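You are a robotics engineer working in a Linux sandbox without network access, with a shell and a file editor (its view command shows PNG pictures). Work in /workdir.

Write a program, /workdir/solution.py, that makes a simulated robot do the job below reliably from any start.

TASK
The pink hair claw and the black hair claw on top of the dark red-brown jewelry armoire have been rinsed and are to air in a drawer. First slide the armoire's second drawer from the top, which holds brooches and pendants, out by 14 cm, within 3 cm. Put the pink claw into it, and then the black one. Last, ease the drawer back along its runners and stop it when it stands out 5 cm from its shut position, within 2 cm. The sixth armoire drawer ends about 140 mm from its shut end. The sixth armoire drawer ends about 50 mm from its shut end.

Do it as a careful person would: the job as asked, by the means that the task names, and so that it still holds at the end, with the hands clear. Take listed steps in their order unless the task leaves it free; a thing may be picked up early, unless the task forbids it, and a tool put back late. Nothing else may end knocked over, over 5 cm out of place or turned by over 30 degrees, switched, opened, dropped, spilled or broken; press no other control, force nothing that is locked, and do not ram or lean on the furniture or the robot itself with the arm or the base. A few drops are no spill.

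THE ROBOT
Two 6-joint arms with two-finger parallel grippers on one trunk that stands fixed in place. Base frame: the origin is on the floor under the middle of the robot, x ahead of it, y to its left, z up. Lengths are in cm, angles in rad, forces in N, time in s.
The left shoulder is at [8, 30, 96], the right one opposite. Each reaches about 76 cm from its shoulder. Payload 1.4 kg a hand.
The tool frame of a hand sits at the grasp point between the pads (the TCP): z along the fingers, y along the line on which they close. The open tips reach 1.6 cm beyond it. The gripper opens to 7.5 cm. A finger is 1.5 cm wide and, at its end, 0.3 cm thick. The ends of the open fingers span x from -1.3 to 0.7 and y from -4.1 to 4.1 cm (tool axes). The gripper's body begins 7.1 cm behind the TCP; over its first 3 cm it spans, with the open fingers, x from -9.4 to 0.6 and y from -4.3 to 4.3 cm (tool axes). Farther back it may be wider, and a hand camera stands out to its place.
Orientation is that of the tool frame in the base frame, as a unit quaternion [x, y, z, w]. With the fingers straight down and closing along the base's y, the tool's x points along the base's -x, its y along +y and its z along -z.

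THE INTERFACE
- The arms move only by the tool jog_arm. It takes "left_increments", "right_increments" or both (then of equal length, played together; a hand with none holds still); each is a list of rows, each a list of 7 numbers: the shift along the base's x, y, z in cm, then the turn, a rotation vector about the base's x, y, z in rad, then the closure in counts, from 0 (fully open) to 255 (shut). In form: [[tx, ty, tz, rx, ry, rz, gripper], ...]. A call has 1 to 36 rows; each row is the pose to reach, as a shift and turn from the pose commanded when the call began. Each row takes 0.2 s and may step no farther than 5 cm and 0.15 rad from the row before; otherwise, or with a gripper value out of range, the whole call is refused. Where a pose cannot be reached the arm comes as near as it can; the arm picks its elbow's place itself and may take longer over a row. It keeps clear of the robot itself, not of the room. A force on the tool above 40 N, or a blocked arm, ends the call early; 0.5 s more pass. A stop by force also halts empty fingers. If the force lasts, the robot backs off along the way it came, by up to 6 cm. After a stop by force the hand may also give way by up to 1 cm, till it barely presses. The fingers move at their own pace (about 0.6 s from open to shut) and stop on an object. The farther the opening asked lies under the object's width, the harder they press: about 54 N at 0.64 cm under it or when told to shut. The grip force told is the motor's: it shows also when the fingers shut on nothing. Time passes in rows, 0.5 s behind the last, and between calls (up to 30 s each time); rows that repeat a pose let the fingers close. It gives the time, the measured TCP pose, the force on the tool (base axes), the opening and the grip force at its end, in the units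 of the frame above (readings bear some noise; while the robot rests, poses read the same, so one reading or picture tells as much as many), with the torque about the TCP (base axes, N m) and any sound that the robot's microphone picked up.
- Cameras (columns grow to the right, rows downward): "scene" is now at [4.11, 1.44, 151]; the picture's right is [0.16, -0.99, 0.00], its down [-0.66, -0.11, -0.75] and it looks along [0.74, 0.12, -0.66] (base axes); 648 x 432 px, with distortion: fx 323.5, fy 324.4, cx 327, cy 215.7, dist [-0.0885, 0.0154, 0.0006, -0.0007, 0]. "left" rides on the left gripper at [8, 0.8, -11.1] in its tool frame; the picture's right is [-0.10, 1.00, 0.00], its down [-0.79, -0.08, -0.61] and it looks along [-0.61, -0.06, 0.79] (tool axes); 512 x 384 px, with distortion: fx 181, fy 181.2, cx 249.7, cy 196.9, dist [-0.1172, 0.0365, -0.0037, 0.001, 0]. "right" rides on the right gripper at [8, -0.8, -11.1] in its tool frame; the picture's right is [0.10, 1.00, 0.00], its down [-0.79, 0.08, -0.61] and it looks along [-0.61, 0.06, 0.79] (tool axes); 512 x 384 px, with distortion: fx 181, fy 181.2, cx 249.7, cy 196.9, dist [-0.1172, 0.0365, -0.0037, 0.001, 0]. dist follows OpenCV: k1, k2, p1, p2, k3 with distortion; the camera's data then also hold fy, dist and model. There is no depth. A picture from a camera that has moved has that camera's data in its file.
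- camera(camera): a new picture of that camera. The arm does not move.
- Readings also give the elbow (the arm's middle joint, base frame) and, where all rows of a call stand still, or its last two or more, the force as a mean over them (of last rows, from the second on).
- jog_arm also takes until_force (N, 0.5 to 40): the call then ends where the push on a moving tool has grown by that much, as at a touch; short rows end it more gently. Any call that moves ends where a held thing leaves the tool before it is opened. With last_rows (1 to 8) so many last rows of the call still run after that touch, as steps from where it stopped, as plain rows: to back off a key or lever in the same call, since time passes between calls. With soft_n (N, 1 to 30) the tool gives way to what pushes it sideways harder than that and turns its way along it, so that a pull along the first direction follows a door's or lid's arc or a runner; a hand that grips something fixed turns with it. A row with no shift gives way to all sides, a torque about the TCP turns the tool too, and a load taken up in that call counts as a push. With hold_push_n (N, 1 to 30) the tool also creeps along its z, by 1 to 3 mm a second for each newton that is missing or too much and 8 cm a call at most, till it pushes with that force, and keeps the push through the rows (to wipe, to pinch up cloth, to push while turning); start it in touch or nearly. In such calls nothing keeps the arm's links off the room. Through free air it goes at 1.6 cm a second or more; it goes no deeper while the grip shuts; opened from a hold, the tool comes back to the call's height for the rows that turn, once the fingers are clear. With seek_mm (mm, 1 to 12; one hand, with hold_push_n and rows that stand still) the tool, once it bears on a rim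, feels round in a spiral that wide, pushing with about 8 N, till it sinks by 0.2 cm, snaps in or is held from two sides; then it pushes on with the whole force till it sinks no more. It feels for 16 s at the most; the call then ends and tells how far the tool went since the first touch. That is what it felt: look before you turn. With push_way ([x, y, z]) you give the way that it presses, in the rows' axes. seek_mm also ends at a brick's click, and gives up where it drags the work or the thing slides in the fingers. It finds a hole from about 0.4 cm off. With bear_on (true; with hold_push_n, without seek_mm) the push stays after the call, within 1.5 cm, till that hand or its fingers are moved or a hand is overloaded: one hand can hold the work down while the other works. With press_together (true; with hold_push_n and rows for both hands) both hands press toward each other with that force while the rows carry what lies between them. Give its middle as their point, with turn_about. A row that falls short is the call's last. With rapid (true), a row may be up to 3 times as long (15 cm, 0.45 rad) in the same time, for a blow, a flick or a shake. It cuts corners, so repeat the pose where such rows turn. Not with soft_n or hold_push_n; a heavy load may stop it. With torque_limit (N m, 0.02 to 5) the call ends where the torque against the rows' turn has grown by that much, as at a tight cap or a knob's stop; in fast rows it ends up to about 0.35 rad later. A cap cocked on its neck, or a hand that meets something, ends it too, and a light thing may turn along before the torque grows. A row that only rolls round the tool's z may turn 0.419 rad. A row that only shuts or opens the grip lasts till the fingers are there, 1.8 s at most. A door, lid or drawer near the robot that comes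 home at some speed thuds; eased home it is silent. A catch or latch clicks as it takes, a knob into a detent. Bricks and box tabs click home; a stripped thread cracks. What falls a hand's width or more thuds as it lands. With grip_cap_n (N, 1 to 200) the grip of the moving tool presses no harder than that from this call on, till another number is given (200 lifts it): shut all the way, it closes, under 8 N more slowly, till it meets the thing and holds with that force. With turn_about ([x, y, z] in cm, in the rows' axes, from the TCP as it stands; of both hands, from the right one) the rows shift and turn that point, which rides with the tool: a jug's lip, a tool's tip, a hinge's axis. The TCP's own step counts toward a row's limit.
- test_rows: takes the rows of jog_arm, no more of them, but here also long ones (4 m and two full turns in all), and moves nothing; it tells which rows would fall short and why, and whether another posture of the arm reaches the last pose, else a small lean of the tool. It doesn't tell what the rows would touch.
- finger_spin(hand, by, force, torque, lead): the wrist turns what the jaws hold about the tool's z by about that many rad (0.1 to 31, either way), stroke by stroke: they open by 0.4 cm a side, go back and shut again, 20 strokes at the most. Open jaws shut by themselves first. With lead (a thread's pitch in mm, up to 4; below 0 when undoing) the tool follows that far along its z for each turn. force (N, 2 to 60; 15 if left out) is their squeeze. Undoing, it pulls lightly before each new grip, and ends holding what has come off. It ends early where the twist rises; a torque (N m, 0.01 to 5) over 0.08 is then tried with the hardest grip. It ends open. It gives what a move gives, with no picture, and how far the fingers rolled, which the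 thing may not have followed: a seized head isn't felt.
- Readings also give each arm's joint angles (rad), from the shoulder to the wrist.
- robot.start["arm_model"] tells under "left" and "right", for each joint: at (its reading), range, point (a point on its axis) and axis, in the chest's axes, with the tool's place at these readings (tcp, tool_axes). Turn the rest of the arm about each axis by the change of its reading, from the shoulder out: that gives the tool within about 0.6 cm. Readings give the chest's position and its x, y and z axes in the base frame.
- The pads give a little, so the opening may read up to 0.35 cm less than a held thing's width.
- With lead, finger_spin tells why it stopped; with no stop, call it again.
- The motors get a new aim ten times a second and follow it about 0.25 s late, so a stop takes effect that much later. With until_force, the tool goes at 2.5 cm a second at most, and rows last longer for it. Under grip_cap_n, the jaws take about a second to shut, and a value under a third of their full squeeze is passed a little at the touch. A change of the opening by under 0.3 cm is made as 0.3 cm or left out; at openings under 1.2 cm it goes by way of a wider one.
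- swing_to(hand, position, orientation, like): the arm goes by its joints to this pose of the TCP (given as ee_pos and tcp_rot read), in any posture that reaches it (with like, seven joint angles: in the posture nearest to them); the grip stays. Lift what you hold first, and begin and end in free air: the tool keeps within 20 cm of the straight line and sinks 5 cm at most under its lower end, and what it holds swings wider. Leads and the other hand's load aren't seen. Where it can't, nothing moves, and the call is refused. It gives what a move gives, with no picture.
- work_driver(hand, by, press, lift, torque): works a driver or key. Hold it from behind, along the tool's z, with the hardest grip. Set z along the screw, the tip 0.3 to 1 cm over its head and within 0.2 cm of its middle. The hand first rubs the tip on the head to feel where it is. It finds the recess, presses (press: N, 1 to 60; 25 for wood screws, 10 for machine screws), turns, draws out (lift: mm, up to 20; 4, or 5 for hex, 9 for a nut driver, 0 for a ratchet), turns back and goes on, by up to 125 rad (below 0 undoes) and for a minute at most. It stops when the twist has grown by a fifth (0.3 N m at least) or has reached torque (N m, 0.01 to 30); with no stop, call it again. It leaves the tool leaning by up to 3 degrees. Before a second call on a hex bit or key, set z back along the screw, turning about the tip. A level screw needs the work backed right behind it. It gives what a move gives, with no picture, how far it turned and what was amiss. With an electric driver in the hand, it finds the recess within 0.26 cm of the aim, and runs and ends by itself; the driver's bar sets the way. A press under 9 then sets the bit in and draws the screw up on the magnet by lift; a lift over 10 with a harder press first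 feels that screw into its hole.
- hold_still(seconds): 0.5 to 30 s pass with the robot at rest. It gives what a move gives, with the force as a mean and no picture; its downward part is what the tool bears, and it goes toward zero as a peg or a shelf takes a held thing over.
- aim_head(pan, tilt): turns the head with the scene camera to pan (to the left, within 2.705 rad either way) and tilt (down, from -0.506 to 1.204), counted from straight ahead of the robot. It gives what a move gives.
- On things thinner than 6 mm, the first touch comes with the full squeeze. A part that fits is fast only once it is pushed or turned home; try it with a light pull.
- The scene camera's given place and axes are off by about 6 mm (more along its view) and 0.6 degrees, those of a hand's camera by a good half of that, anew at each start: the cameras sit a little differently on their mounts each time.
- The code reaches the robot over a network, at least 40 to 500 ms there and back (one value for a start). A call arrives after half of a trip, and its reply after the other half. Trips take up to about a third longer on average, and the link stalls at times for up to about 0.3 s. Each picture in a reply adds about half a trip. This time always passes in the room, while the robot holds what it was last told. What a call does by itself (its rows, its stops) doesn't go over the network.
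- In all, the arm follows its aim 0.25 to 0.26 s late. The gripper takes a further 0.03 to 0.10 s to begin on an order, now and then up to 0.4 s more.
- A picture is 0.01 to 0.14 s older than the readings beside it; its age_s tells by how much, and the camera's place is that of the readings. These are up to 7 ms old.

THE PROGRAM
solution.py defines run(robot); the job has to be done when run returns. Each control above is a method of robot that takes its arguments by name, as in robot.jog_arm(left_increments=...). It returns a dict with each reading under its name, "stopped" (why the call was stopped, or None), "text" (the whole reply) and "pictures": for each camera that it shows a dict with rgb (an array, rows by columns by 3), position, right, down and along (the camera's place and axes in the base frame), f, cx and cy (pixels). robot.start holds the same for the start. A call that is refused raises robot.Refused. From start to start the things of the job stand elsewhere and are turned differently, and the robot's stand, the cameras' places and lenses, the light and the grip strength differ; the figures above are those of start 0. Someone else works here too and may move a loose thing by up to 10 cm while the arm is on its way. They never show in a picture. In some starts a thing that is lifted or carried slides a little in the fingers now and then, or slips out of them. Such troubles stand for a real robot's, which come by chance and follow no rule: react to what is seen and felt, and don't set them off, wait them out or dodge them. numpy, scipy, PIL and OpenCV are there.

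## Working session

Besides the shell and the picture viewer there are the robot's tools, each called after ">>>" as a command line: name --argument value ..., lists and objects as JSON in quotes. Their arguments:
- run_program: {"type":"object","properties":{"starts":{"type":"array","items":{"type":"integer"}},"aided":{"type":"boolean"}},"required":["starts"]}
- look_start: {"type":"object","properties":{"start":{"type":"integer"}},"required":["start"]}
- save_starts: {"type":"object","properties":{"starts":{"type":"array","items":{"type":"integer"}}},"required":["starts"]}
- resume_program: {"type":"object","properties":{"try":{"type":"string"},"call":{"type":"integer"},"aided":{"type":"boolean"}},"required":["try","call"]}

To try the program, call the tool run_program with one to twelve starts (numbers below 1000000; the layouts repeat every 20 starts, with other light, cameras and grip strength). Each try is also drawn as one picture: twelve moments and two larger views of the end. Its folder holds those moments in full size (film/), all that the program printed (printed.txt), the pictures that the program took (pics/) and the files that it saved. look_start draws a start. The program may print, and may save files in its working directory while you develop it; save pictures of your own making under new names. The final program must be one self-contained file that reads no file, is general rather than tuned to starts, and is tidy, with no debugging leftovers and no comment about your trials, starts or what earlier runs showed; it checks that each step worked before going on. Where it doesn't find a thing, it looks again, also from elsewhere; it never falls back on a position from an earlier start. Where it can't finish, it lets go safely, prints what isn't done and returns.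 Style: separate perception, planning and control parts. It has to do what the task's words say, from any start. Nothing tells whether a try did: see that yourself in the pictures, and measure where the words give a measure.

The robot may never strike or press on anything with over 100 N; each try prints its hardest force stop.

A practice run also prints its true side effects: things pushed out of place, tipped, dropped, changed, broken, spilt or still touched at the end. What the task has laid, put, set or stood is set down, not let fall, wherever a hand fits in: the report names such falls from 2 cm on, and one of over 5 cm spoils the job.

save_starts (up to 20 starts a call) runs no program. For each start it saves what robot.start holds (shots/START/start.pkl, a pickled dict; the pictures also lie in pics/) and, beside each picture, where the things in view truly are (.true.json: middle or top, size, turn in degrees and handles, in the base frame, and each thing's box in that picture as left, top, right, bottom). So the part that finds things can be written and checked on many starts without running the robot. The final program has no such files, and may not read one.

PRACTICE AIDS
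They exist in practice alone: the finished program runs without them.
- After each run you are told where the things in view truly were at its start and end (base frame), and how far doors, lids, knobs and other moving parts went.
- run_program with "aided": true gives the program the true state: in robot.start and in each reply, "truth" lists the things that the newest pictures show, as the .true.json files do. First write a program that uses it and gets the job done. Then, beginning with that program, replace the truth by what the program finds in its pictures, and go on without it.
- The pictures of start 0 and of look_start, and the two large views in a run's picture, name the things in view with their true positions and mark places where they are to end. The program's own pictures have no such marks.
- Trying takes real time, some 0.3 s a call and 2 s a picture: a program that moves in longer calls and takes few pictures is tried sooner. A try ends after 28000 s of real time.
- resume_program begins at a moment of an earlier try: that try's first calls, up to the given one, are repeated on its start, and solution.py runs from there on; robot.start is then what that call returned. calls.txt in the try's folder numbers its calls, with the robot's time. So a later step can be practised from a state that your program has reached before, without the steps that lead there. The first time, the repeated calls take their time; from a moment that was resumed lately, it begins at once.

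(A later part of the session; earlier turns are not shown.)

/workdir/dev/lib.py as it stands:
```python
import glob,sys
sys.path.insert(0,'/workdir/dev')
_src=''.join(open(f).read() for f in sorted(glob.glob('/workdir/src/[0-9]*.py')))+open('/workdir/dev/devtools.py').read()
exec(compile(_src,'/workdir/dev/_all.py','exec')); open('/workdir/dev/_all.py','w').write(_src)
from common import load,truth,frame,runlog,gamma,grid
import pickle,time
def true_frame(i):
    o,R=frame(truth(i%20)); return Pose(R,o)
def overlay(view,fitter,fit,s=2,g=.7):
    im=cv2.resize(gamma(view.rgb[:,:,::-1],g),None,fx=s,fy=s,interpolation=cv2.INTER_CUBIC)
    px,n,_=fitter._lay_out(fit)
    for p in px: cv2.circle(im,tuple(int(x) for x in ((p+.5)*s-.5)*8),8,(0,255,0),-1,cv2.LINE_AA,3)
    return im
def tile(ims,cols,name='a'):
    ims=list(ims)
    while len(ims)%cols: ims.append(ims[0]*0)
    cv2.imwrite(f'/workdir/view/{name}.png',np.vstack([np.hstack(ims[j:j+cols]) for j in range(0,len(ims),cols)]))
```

```bash
cd /workdir; export OMP_NUM_THREADS=1 OPENBLAS_NUM_THREADS=1; python3 dev/sum.py 019; wc -l src/*.py; ls
```

```text
019_start27 knobs 2 takes 2 touch 2 refused 0 reach 0 38:grip3.1 45:rel z86.8>86.2 64:grip6.0 72:rel z87.2>86.2
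019_start28 knobs 2 takes 2 touch 0 refused 0 reach 0 35:grip6.2 43:rel z86.9>86.2 59:grip3.1 67:rel z87.4>86.2
019_start31 knobs 2 takes 2 touch 0 refused 0 reach 0 35:grip3.2 46:rel z87.1>87.0 63:grip3.2 74:rel z87.6>87.0
019_start32 knobs 2 takes 2 touch 1 refused 0 reach 0 37:grip6.0 45:rel z87.0>86.2 63:grip3.2 72:rel z87.1>86.2
019_start34 knobs 2 takes 2 touch 4 refused 0 reach 0 41:grip3.3 50:rel z87.3>86.2 70:grip6.2 81:rel z86.7>86.2
019_start41 knobs 2 takes 2 touch 2 refused 0 reach 0 34:grip2.7 42:rel z87.0>86.2 60:grip2.7 68:rel z87.3>86.2
   18 src/00_head.py
   99 src/10_geometry.py
  196 src/20_things.py
  146 src/30_robot.py
  243 src/40_vision.py
  136 src/44_claws.py
  105 src/46_locator.py
  345 src/50_planning.py
  102 src/60_control.py
  342 src/70_job.py
 1732 total
build.py
dev
pics
runs
shots
solution.py
src
src_v1
start0
view
```

```bash
cd /workdir; cat src/00_head.py src/10_geometry.py src/20_things.py src/30_robot.py
```

```text
"""Air two hair claws in the second drawer of a jewelry armoire.

Lengths are in cm, angles in rad.  All planning is done in the armoire's frame:
the origin is on the floor under the tip of the shut drawers' knobs, u (first
axis) points out of the front, v runs along the front and z is up.

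Parts: geometry, models of the things and of the robot, perception, planning,
control, and the job itself.
"""
from contextlib import suppress
from dataclasses import dataclass, field, replace
from functools import partial

import cv2
import numpy as np
from scipy.spatial import KDTree
from scipy.spatial.transform import Rotation


# ------------------------------------------------------------------ geometry

OUT, ALONG, UP = np.eye(3)


def unit(vectors):
    return vectors / np.maximum(np.linalg.norm(vectors, axis=-1, keepdims=True), 1e-9)


def dot(a, b):
    return np.sum(a * b, axis=-1)


def turn(rotation_vectors):
    vectors = np.asarray(rotation_vectors, float)
    matrices = Rotation.from_rotvec(vectors.reshape(-1, 3)).as_matrix()
    return matrices.reshape(vectors.shape + (3,))


def turn_vector(matrices):
    vectors = Rotation.from_matrix(matrices.reshape(-1, 3, 3)).as_rotvec()
    return vectors.reshape(matrices.shape[:-1])


def lattice(*axes):
    """All combinations of the given values, one per row."""
    return np.stack(np.meshgrid(*axes, indexing="ij"), -1).reshape(-1, len(axes))


def resample(polyline, step):
    """Evenly spaced points on a polyline, with the unit tangents there."""
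    polyline = np.asarray(polyline, float)
    legs = np.diff(polyline, axis=0)
    ends = np.r_[0, np.cumsum(np.linalg.norm(legs, axis=1))]
    count = max(1, round(ends[-1] / step))
    at = (np.arange(count) + 0.5) * ends[-1] / count
    leg = np.searchsorted(ends, at) - 1
    tangents = unit(legs[leg])
    return polyline[leg] + tangents * (at - ends[leg])[:, None], tangents


@dataclass
class Pose:
    """A rigid pose, or an array of them; the columns of R are its axes."""
    R: np.ndarray
    p: np.ndarray

    def __matmul__(self, other):
        return Pose(self.R @ other.R, self.p + (self.R @ other.p[..., None])[..., 0])

    def __getitem__(self, index):
        return Pose(self.R[index], self.p[index])

    def inverse(self):
        back = np.swapaxes(self.R, -1, -2)
        return Pose(back, -(back @ self.p[..., None])[..., 0])

    def carry(self, points):
        return np.asarray(points) @ np.swapaxes(self.R, -1, -2) + self.p[..., None, :]

    def shifted(self, shift):
        p = self.p + shift
        return Pose(np.broadcast_to(self.R, p.shape + (3,)), p)

    def nudged(self, step):
        """Moved by step = (shift, turn about its own origin), in the outer axes."""
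        return Pose(turn(step[..., 3:6]) @ self.R, self.p + step[..., :3])

    def step_to(self, other):
        spin = turn_vector(other.R @ np.swapaxes(self.R, -1, -2))
        return np.concatenate([other.p - self.p, spin], -1)


def level_pose(place, yaw):
    return Pose(turn(np.multiply.outer(yaw, UP)), np.asarray(place, float))


def heading_of(direction):
    return float(np.arctan2(direction[1], direction[0]))


def ramp(values, zero, one):
    return np.clip((values - zero) / (one - zero), 0, 1)


def minimise(cost, low, high, trials, rounds, seeds=()):
    """The row between the bounds with the least cost, and that cost (evolution search)."""
    random = np.random.default_rng(1)
    pool = np.vstack([random.uniform(low, high, (2 * trials, len(low))), *seeds])
    costs = cost(pool)
    for _ in range(rounds):
        best = np.argsort(costs)[:max(8, trials // 6)]
        pool, costs = pool[best], costs[best]
        base, ahead, behind = pool[random.integers(len(pool), size=(3, trials))]
        fresh = base + random.uniform(0, 1, (trials, 1)) * (pool[0] - base) + 0.7 * (ahead - behind)
        fresh = np.clip(fresh, low, high)
        pool, costs = np.vstack([pool, fresh]), np.r_[costs, cost(fresh)]
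    return pool[costs.argmin()], float(costs.min())

# ------------------------------------------------------ models of the things

TOP_Z = 103.1
RIM_Z, RIM_RADIUS = 102.3, 0.82
HALF_RIM = [(-1.88, 0), (-2.1, 3), (-2.5, 6), (-3.0, 9), (-3.4, 12), (-3.6, 14),
            (-2.07, 16.8), (-3.1, 21.65), (-36.8, 21.65), (-36.8, 0)]
RIM = np.array(HALF_RIM + [(u, -v) for u, v in HALF_RIM[-2::-1]])
FRONT_HALF, FRONT_MIDDLE, FRONT_END, FRONT_BACK = 15.3, -2.05, -3.46, -4.75
FRONTS = [(92.65, 97.7), (83.4, 92.05), (73.65, 82.8), (64.5, 73.3), (54.95, 64.0)]
KNOB_HEIGHTS = [95.0, 87.8, 78.5, 68.9, 59.5]
DRAWER = 1
PLATE_U, PLATE_RADIUS = -2.0, 1.46
KNOB_U, KNOB_WIDTH = -0.7, 2.0
TRAY_Z, TRAY_HALF, TRAY_WALL_Z, TRAY_BACK = 84.1, 14.5, 91.5, -32.7
TOP_KNOB_BOX = [(-3.0, -1.3, KNOB_HEIGHTS[0] - 1.3), (0.3, 1.3, KNOB_HEIGHTS[0] + 1.3)]
POST_U, POST_V, POST_RADIUS = -5.2, 18.15, 2.25


def front_u(v):
    """Where the bowed face of a shut drawer lies."""
    return FRONT_MIDDLE + (FRONT_END - FRONT_MIDDLE) * (np.asarray(v) / FRONT_HALF) ** 2


def lid_outline():
    """The outer edge of the armoire's top, seen from above."""
    return RIM + RIM_RADIUS * np.sign(RIM - RIM.mean(0))


@dataclass
class Edges:
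    """Points on edges that show in pictures.  A rounded edge has a radius and
    shows where the line of sight grazes it, on the side that `outward` names."""
    points: np.ndarray
    tangents: np.ndarray
    outward: np.ndarray
    radius: np.ndarray
    slides: np.ndarray
    STEP = 0.3

    @staticmethod
    def along(polyline, outward=(0, 0, 0), radius=0.0, slides=False):
        points, tangents = resample(polyline, Edges.STEP)
        ones = np.ones(len(points))
        return Edges(points, tangents, np.outer(ones, outward), ones * radius, ones * slides)

    @staticmethod
    def joined(parts):
        return Edges(*(np.concatenate(values)
                       for values in zip(*(vars(part).values() for part in parts))))


def armoire_edges():
    rim = Edges.along(np.c_[RIM, np.full(len(RIM), RIM_Z)], radius=RIM_RADIUS)
    rim.outward = np.cross(rim.tangents, UP)
    parts = [rim]
    across = np.linspace(-FRONT_HALF, FRONT_HALF, 13)
    circle = np.linspace(0, 2 * np.pi, 25)
    for index, ((low, high), knob_z) in enumerate(zip(FRONTS, KNOB_HEIGHTS)):
        slides = index == DRAWER
        for z in (low, high):
            bow = np.c_[front_u(across), across, np.full(13, z)]
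            parts.append(Edges.along(bow, slides=slides))
        for v in (-FRONT_HALF, FRONT_HALF):
            parts.append(Edges.along([(FRONT_END, v, low), (FRONT_END, v, high)], slides=slides))
        plate = np.c_[np.full(25, PLATE_U), PLATE_RADIUS * np.cos(circle),
                      knob_z + PLATE_RADIUS * np.sin(circle)]
        parts.append(Edges.along(plate, slides=slides))
    high = FRONTS[DRAWER][1]
    parts.append(Edges.along([(FRONT_BACK, -FRONT_HALF, high), (FRONT_BACK, FRONT_HALF, high)],
                             slides=True))
    for side in (-1, 1):
        wall = [(u, side * (TRAY_HALF + 0.5), TRAY_WALL_Z) for u in (FRONT_BACK, -22)]
        parts.append(Edges.along(wall, slides=True))
        post = [(POST_U, side * POST_V, z) for z in (60, 87)]
        parts.append(Edges.along(post, outward=side * ALONG, radius=POST_RADIUS))
    return Edges.joined(parts)


def sight_blockers(opening):
    """Boxes (low corner, high corner) that lie just inside the armoire's wood."""
    low, high = FRONTS[DRAWER]
    boxes = [[(-35, -19.0, 0), (FRONT_END - 0.4, 19.0, 101.5)],
             [(-36, -21.0, 101.8), (-3.7, 21.0, 102.8)],
             [(-36, -7.0, 101.8), (-2.4, 7.0, 102.8)],
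             [(opening + FRONT_BACK + 0.2, -14.9, low + 0.2), (opening + FRONT_END - 0.2, 14.9, high - 0.2)],
             [(opening + FRONT_BACK + 0.2, -8.0, low + 0.2), (opening + FRONT_MIDDLE - 0.6, 8.0, high - 0.2)],
             [(-30, -14.6, low + 0.2), (opening + FRONT_BACK, 14.6, TRAY_WALL_Z - 0.3)]]
    return np.array(boxes)


CLAW_LENGTH, CLAW_WIDTH, CLAW_HEIGHT = 6.0, 3.1, 4.3
CLAW_BARS = [lattice((-3, 3), (0.15 * side, 1.15 * side), (1.95, 2.4)) for side in (-1, 1)]
CLAW_WINGS = [np.array([(a, w * side, h) for a in (-1.3, 1.3)
                        for w, h in [(0.3, 2.4), (0.65, 2.4), (1.4, 4.2), (1.15, 4.3)]]) for side in (-1, 1)]
CLAW_TEETH = np.array([[(a + 0.3 * side, w * side, h)
                        for w, h in [(1.0, 2.0), (1.35, 1.35), (1.15, 0.65), (0.15, 0.2)]]
                       for side in (-1, 1) for a in np.linspace(-2.4, 2.4, 5)])
TOOTH_THICKNESS = 0.4
CLAW_PARTS = [np.array([(a * end, w * side, h) for end in (-1, 1) for side in (-1, 1) for a, w, h in
                        [(2.8, 0.4, 0), (2.8, 1.3, 0.5), (2.8, 1.55, 1.3), (3, 1.15, 2.4)]]),
              np.vstack(CLAW_WINGS)]
CLAW_CORNERS = np.vstack(CLAW_PARTS)
CLAW_MIDDLE = np.array([0, 0, 1.9])


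def resting(roll, tilt):
    """The claw, rolled about its length and tilted, with its middle over the origin and its foot at z = 0."""
    R = turn(tilt * ALONG) @ turn(roll * OUT)
    return Pose(R, -R @ CLAW_MIDDLE * [1, 1, 0] - UP * (CLAW_CORNERS @ R.T)[:, 2].min())


CLAW_RESTS = {"upright": resting(0, 0), "on its side": resting(1.6, 0), "upside down": resting(np.pi, 0),
              "on its end": resting(0, 1.52), "leaning": resting(0, 2.3)}


@dataclass
class Claw:
    """A claw at rest: the spot under its middle, the heading of its length and how it lies;
    and how well it matched a picture that showed that share of it."""
    spot: np.ndarray
    yaw: float
    rest: str = "upright"
    match: float = 0.0
    shown: float = 1.0

    @property
    def in_tray(self):
        return self.spot[2] < TRAY_WALL_Z

    @property
    def pose(self):
        return level_pose(self.spot, self.yaw) @ CLAW_RESTS[self.rest]


CLAW_SKIN = np.array([(a, side * w, h) for side in (-1, 1)
                      for w, h, half, count in [(0.7, 0.1, 2.7, 3), (1.55, 1.1, 2.7, 4), (1.1, 2.4, 3.0, 4),
                                                (1.35, 4.3, 1.3, 2)]
                      for a in np.linspace(-half, half, count)])


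@dataclass(eq=False)
class Grip:
    """A way to hold a claw: the claw's axis that the fingers close along, the width between the pads,
    the places (in the claw's frame) that they press between, the height that the fingers stay over,
    a cost, and which of its two sides the hand comes from."""
    axis: int
    width: float
    contacts: np.ndarray
    floor: float = 0.0
    cost: float = 0.0
    flipped: bool = False

    def heading(self, claw):
        return heading_of(claw.pose.R[:, self.axis]) + (0.5 - self.flipped) * np.pi


BY_ENDS = Grip(0, CLAW_LENGTH, lattice([0], (-0.6, 0, 0.6), [2.1]))
BY_TEETH = Grip(1, CLAW_WIDTH, lattice(np.linspace(-2.2, 2.2, 9), [0], [1.45]))
BY_WING_ENDS = Grip(0, 2.6, lattice([0], (-0.9, 0, 0.9), [3.8]), floor=2.4, cost=3.0)
BY_WINGS = Grip(1, 2.7, lattice((-0.6, 0, 0.6), [0], [3.9]), floor=2.4, cost=8.0)
BY_HEIGHT = Grip(2, CLAW_HEIGHT, lattice((-0.8, 0, 0.8), (-0.5, 0, 0.5), [2.1]), cost=2.0)
ASLANT = Grip(0, CLAW_LENGTH, lattice([0], (-0.6, 0, 0.6), [2.1]), cost=8.0)
GRIPS = {rest: [replace(grip, flipped=flipped) for grip in grips for flipped in (False, True)]
         for rest, grips in {"upright": [BY_ENDS, BY_TEETH, BY_WING_ENDS, BY_WINGS],
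                             "on its side": [BY_ENDS, BY_HEIGHT],
                             "upside down": [BY_ENDS, BY_TEETH],
                             "on its end": [BY_TEETH, BY_HEIGHT],
                             "leaning": [BY_TEETH, ASLANT]}.items()}


def solid_boxes(opening):
    """Boxes (low corner, high corner) round the armoire's parts; the tray's floor is left out."""
    low, high = FRONTS[DRAWER]
    back, face = opening + FRONT_BACK, opening + FRONT_MIDDLE
    boxes = [[(-37.6, -22.5, 101.3), (-1.1, 22.5, TOP_Z)],
             [(-37.0, -20.5, high + 0.5), (FRONT_MIDDLE, 20.5, 102.0)],
             [(-37.0, -20.5, 0.0), (0.0, 20.5, low - 2.5)],
             TOP_KNOB_BOX,
             [(back, -FRONT_HALF, low), (face - 1.3, FRONT_HALF, high)],
             [(back, -11.0, low), (face - 0.9, 11.0, high)]]
    for side in (-1, 1):
        v = sorted(side * np.array([TRAY_HALF - 0.1, FRONT_HALF]))
        boxes.append([(-30.0, v[0], low), (back, v[1], TRAY_WALL_Z)])
        v = sorted(side * np.array([FRONT_HALF, 22.0]))
        boxes.append([(-37.0, v[0], 0.0), (-2.9, v[1], 102.0)])
    return boxes


# Space that the arms keep out of: the back of the top, where bottles stand, and the
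# room to either side of the armoire.
ROOM_BOXES = [[(-60, -31, 100), (-21.8, 21, 120)],
              [(-60, -90, 0), (5, -31, 130)],
              [(-60, -90, 0), (36, -30, 90)],
              [(-60, 44, 0), (0, 110, 107)],
              [(-60, 50, 0), (-15, 110, 130)]]

# -------------------------------------------------------- model of the robot

SIDES = {"left": 1, "right": -1}
FULL_GAP = 7.5
PARKED = np.array([-0.45, -0.6, 1.6, 1.25, np.pi / 2, 0.0])
TRUNK_BOXES = [[(-12, -9, 0), (7, 9, 160)], [(-10, -36, 70), (13, 36, 91)]]


def read_tool(readings, side):
    R = Rotation.from_quat(readings[side + "_tcp_rot"]).as_matrix()
    return Pose(R, np.array(readings[side + "_ee_pos"], float))


class ArmModel:
    """Kinematics of one arm in the base frame; joint angles come six to a row."""
    SHOULDER_OFFSET, UPPER_ARM, FOREARM, ELBOW_BEND = 2.0, 26.4, 25.22, 0.2402
    WRIST_LINK = 7.41
    WRIST_IN_TOOL = np.array([-4.45, 0.0, -16.6])

    def __init__(self, side, start):
        model = start["arm_model"][side]
        self.sign = SIDES[side]
        self.limits = np.delete(model["range"], 2, axis=0)
        self.shoulder = np.array([*model["point"][0][:2], model["point"][1][2]]) + start["chest position"]

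    def forward(self, q):
        """The tool's pose, and the arm's skeleton: shoulder, elbow, forearm's end,
        wrist centre and the end of the wrist motor."""
        azimuth = -self.sign * q[..., 0]
        radial = np.stack([np.cos(azimuth), np.sin(azimuth), 0 * azimuth], -1)
        sideways = np.cross(UP, radial)

        def leaning(angle):
            return radial * np.sin(angle)[..., None] + UP * np.cos(angle)[..., None]

        pitch = q[..., 1] + q[..., 2] + q[..., 3]
        shoulder = self.shoulder + self.SHOULDER_OFFSET * radial
        elbow = shoulder + self.UPPER_ARM * leaning(q[..., 1])
        cuff = elbow + self.FOREARM * leaning(q[..., 1] + q[..., 2] - self.ELBOW_BEND)
        wrist = cuff + self.WRIST_LINK * leaning(pitch)
        swing = (self.sign * (q[..., 4] - np.pi / 2))[..., None]
        roll = (self.sign * q[..., 5])[..., None]
        z = leaning(pitch) * np.cos(swing) + sideways * np.sin(swing)
        belly = leaning(pitch + np.pi / 2)
        x = belly * np.cos(roll) - np.cross(z, belly) * np.sin(roll)
        R = np.stack([x, np.cross(z, x), z], -1)
        skeleton = np.stack([shoulder, elbow, cuff, wrist, wrist - 7.0 * belly], -2)
        return Pose(R, wrist - R @ self.WRIST_IN_TOOL), skeleton

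    def inverse(self, tool):
        """Joint angles (elbow up), and by how many cm the arm is too short."""
        x, y, z = np.moveaxis(tool.R, -1, 0)
        wrist = tool.p + tool.R @ self.WRIST_IN_TOOL - self.shoulder
        radial = unit(wrist * [1, 1, 0])
        pitch = np.arctan2(dot(z, radial), z[..., 2]) % (2 * np.pi)
        out = dot(wrist, radial) - self.SHOULDER_OFFSET - self.WRIST_LINK * np.sin(pitch)
        rise = wrist[..., 2] - self.WRIST_LINK * np.cos(pitch)
        a, b = self.UPPER_ARM, self.FOREARM
        bend = np.arccos(np.clip((out ** 2 + rise ** 2 - a * a - b * b) / (2 * a * b), -1, 1))
        lean = np.arctan2(out, rise) - np.arctan2(b * np.sin(bend), a + b * np.cos(bend))
        belly = radial * np.cos(pitch)[..., None] - UP * np.sin(pitch)[..., None]
        q = np.stack([-self.sign * np.arctan2(radial[..., 1], radial[..., 0]),
                      lean, bend + self.ELBOW_BEND, pitch - lean - bend - self.ELBOW_BEND,
                      np.pi / 2 + self.sign * np.arcsin(np.clip(dot(z, np.cross(UP, radial)), -1, 1)),
                      self.sign * np.arctan2(dot(y, belly), dot(x, belly))], -1)
        return q, np.maximum(np.hypot(out, rise) - a - b, 0)

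    def slack(self, q):
        """How far the joints are from their limits and the elbow from being straight."""
        bend = q[..., 2] - self.ELBOW_BEND
        to_limits = np.minimum(q - self.limits[:, 0], self.limits[:, 1] - q).min(-1)
        return np.minimum(to_limits, 0.55 * bend * np.abs(bend))

    def jacobian(self, q):
        """Step of the tool (shift, turn) for each joint's angle."""
        here = self.forward(q)[0]
        return here.step_to(self.forward(q + 1e-4 * np.eye(6))[0]).T / 1e-4


def hand_hulls(gap):
    """Corners of the gripper's convex parts, in the tool's frame."""
    profile = [(0.3, 1.7, 0.3), (-1.2, 1.7, 0.3), (0.6, -4.8, 2.7), (-9.4, -4.6, 2.7),
               (0.6, -6.5, 2.7), (-9.4, -6.5, 2.7)]
    fingers = [np.array([(x, side * (gap / 2 + y), z) for x, z, thick in profile for y in (0, thick)])
               for side in (-1, 1)]
    return fingers + [lattice((-9.4, 0.6), (-4.3, 4.3), (-8.5, -6.4)),
                      lattice((-7.5, -1.4), (-3, 3), (-19, -8.5))]



def open_gripper_edges(side):
    """Edges of the wide open gripper that its own camera sees, in the tool's frame."""
    finger = [[(0.36, 4.12, 1.7), (0.45, 4.55, -1.08), (0.54, 6.08, -5.01), (0.61, 6.11, -5.97)],
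              [(0.3, 3.75, 1.7), (-1.18, 3.79, 1.3), (-3.0, 3.85, -0.99), (-4.99, 3.88, -3.77)]]
    racks = [[(0.55, -3.0, -6.35), (0.55, -0.3, -6.38)], [(0.54, 0.5, -7.39), (0.54, 2.5, -7.4)],
             [(0.55, 4.2, -6.17), (0.55, 6.0, -6.17)], [(0.55, 6.23, -6.21), (-3.0, 6.21, -6.23)],
             [(0.55, -6.19, -6.7), (-3.0, -6.16, -6.73)]]
    lines = [np.multiply(line, (1, mirror, 1)) for line in finger for mirror in (-1, 1)]
    lines += [np.multiply(line, (1, -SIDES[side], 1)) for line in racks]
    return Edges.joined([Edges.along(line) for line in lines])


def hand_balls(side, gap):
    """Balls (x, y, z, radius) that fill the gripper and its camera, in the tool's frame."""
    balls = []
    for z, back, thick, count in [(1.55, -1.2, 0.3, 3), (0.5, -1.9, 0.55, 3), (-0.8, -2.9, 0.8, 4),
                                  (-2.2, -3.9, 1.3, 4), (-3.6, -5.2, 1.9, 4), (-5.3, -9.4, 2.6, 5)]:
        radius = thick / 2
        xs = np.linspace(back + radius, 0.45 - radius, count)
        balls.append(lattice(xs, (-gap / 2 - radius, gap / 2 + radius), [z], [radius]))
    balls.append(lattice(np.linspace(-8.5, -0.3, 4), np.linspace(-3.5, 3.5, 4), [-7.5], [1.4]))
    balls.append(lattice([-4.45], [0], (-11, -14, -17), [3.6]))
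    balls.append([(-8.3, 0, -9.9, 1.8), (8.8, 0.8 * SIDES[side], -12, 1.9)])
    balls.append(lattice((0, 2.2, 4.4, 6.6), [0.8 * SIDES[side]], [-12.3], [1.3]))
    return np.vstack(balls)


ARM_RADII = np.array([4.5] * 3 + [5.5] + [4.5] * 6 + [5.0, 4.2])


def arm_ball_centres(skeleton):
    """Centres of the balls (of ARM_RADII) along an arm's skeleton."""
    shoulder, elbow, cuff, _, motor = np.moveaxis(skeleton, -2, 0)
    upper = [shoulder + share * (elbow - shoulder) for share in (0.4, 0.6, 0.8, 1)]
    lower = [elbow + share * (cuff - elbow) for share in np.arange(1, 8) / 7]
    return np.stack(upper + lower + [motor], -2)


@dataclass
class Arm:
    """An arm as it truly stands to the armoire.  Joint angles are those that the motors read."""
    side: str
    model: ArmModel
    base: Pose
    offsets: np.ndarray

    def forward(self, q):
        tool, skeleton = self.model.forward(q + self.offsets)
        return self.base @ tool, self.base.carry(skeleton.reshape(-1, 3)).reshape(skeleton.shape)

    def inverse(self, tool):
        """Joint angles, and their slack, which is negative where the pose is out of reach."""
        q, shortfall = self.model.inverse(self.base.inverse() @ tool)
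        slack = np.minimum(self.model.slack(q), self.model.slack(q - self.offsets))
        return q - self.offsets, slack - 0.085 * shortfall
```

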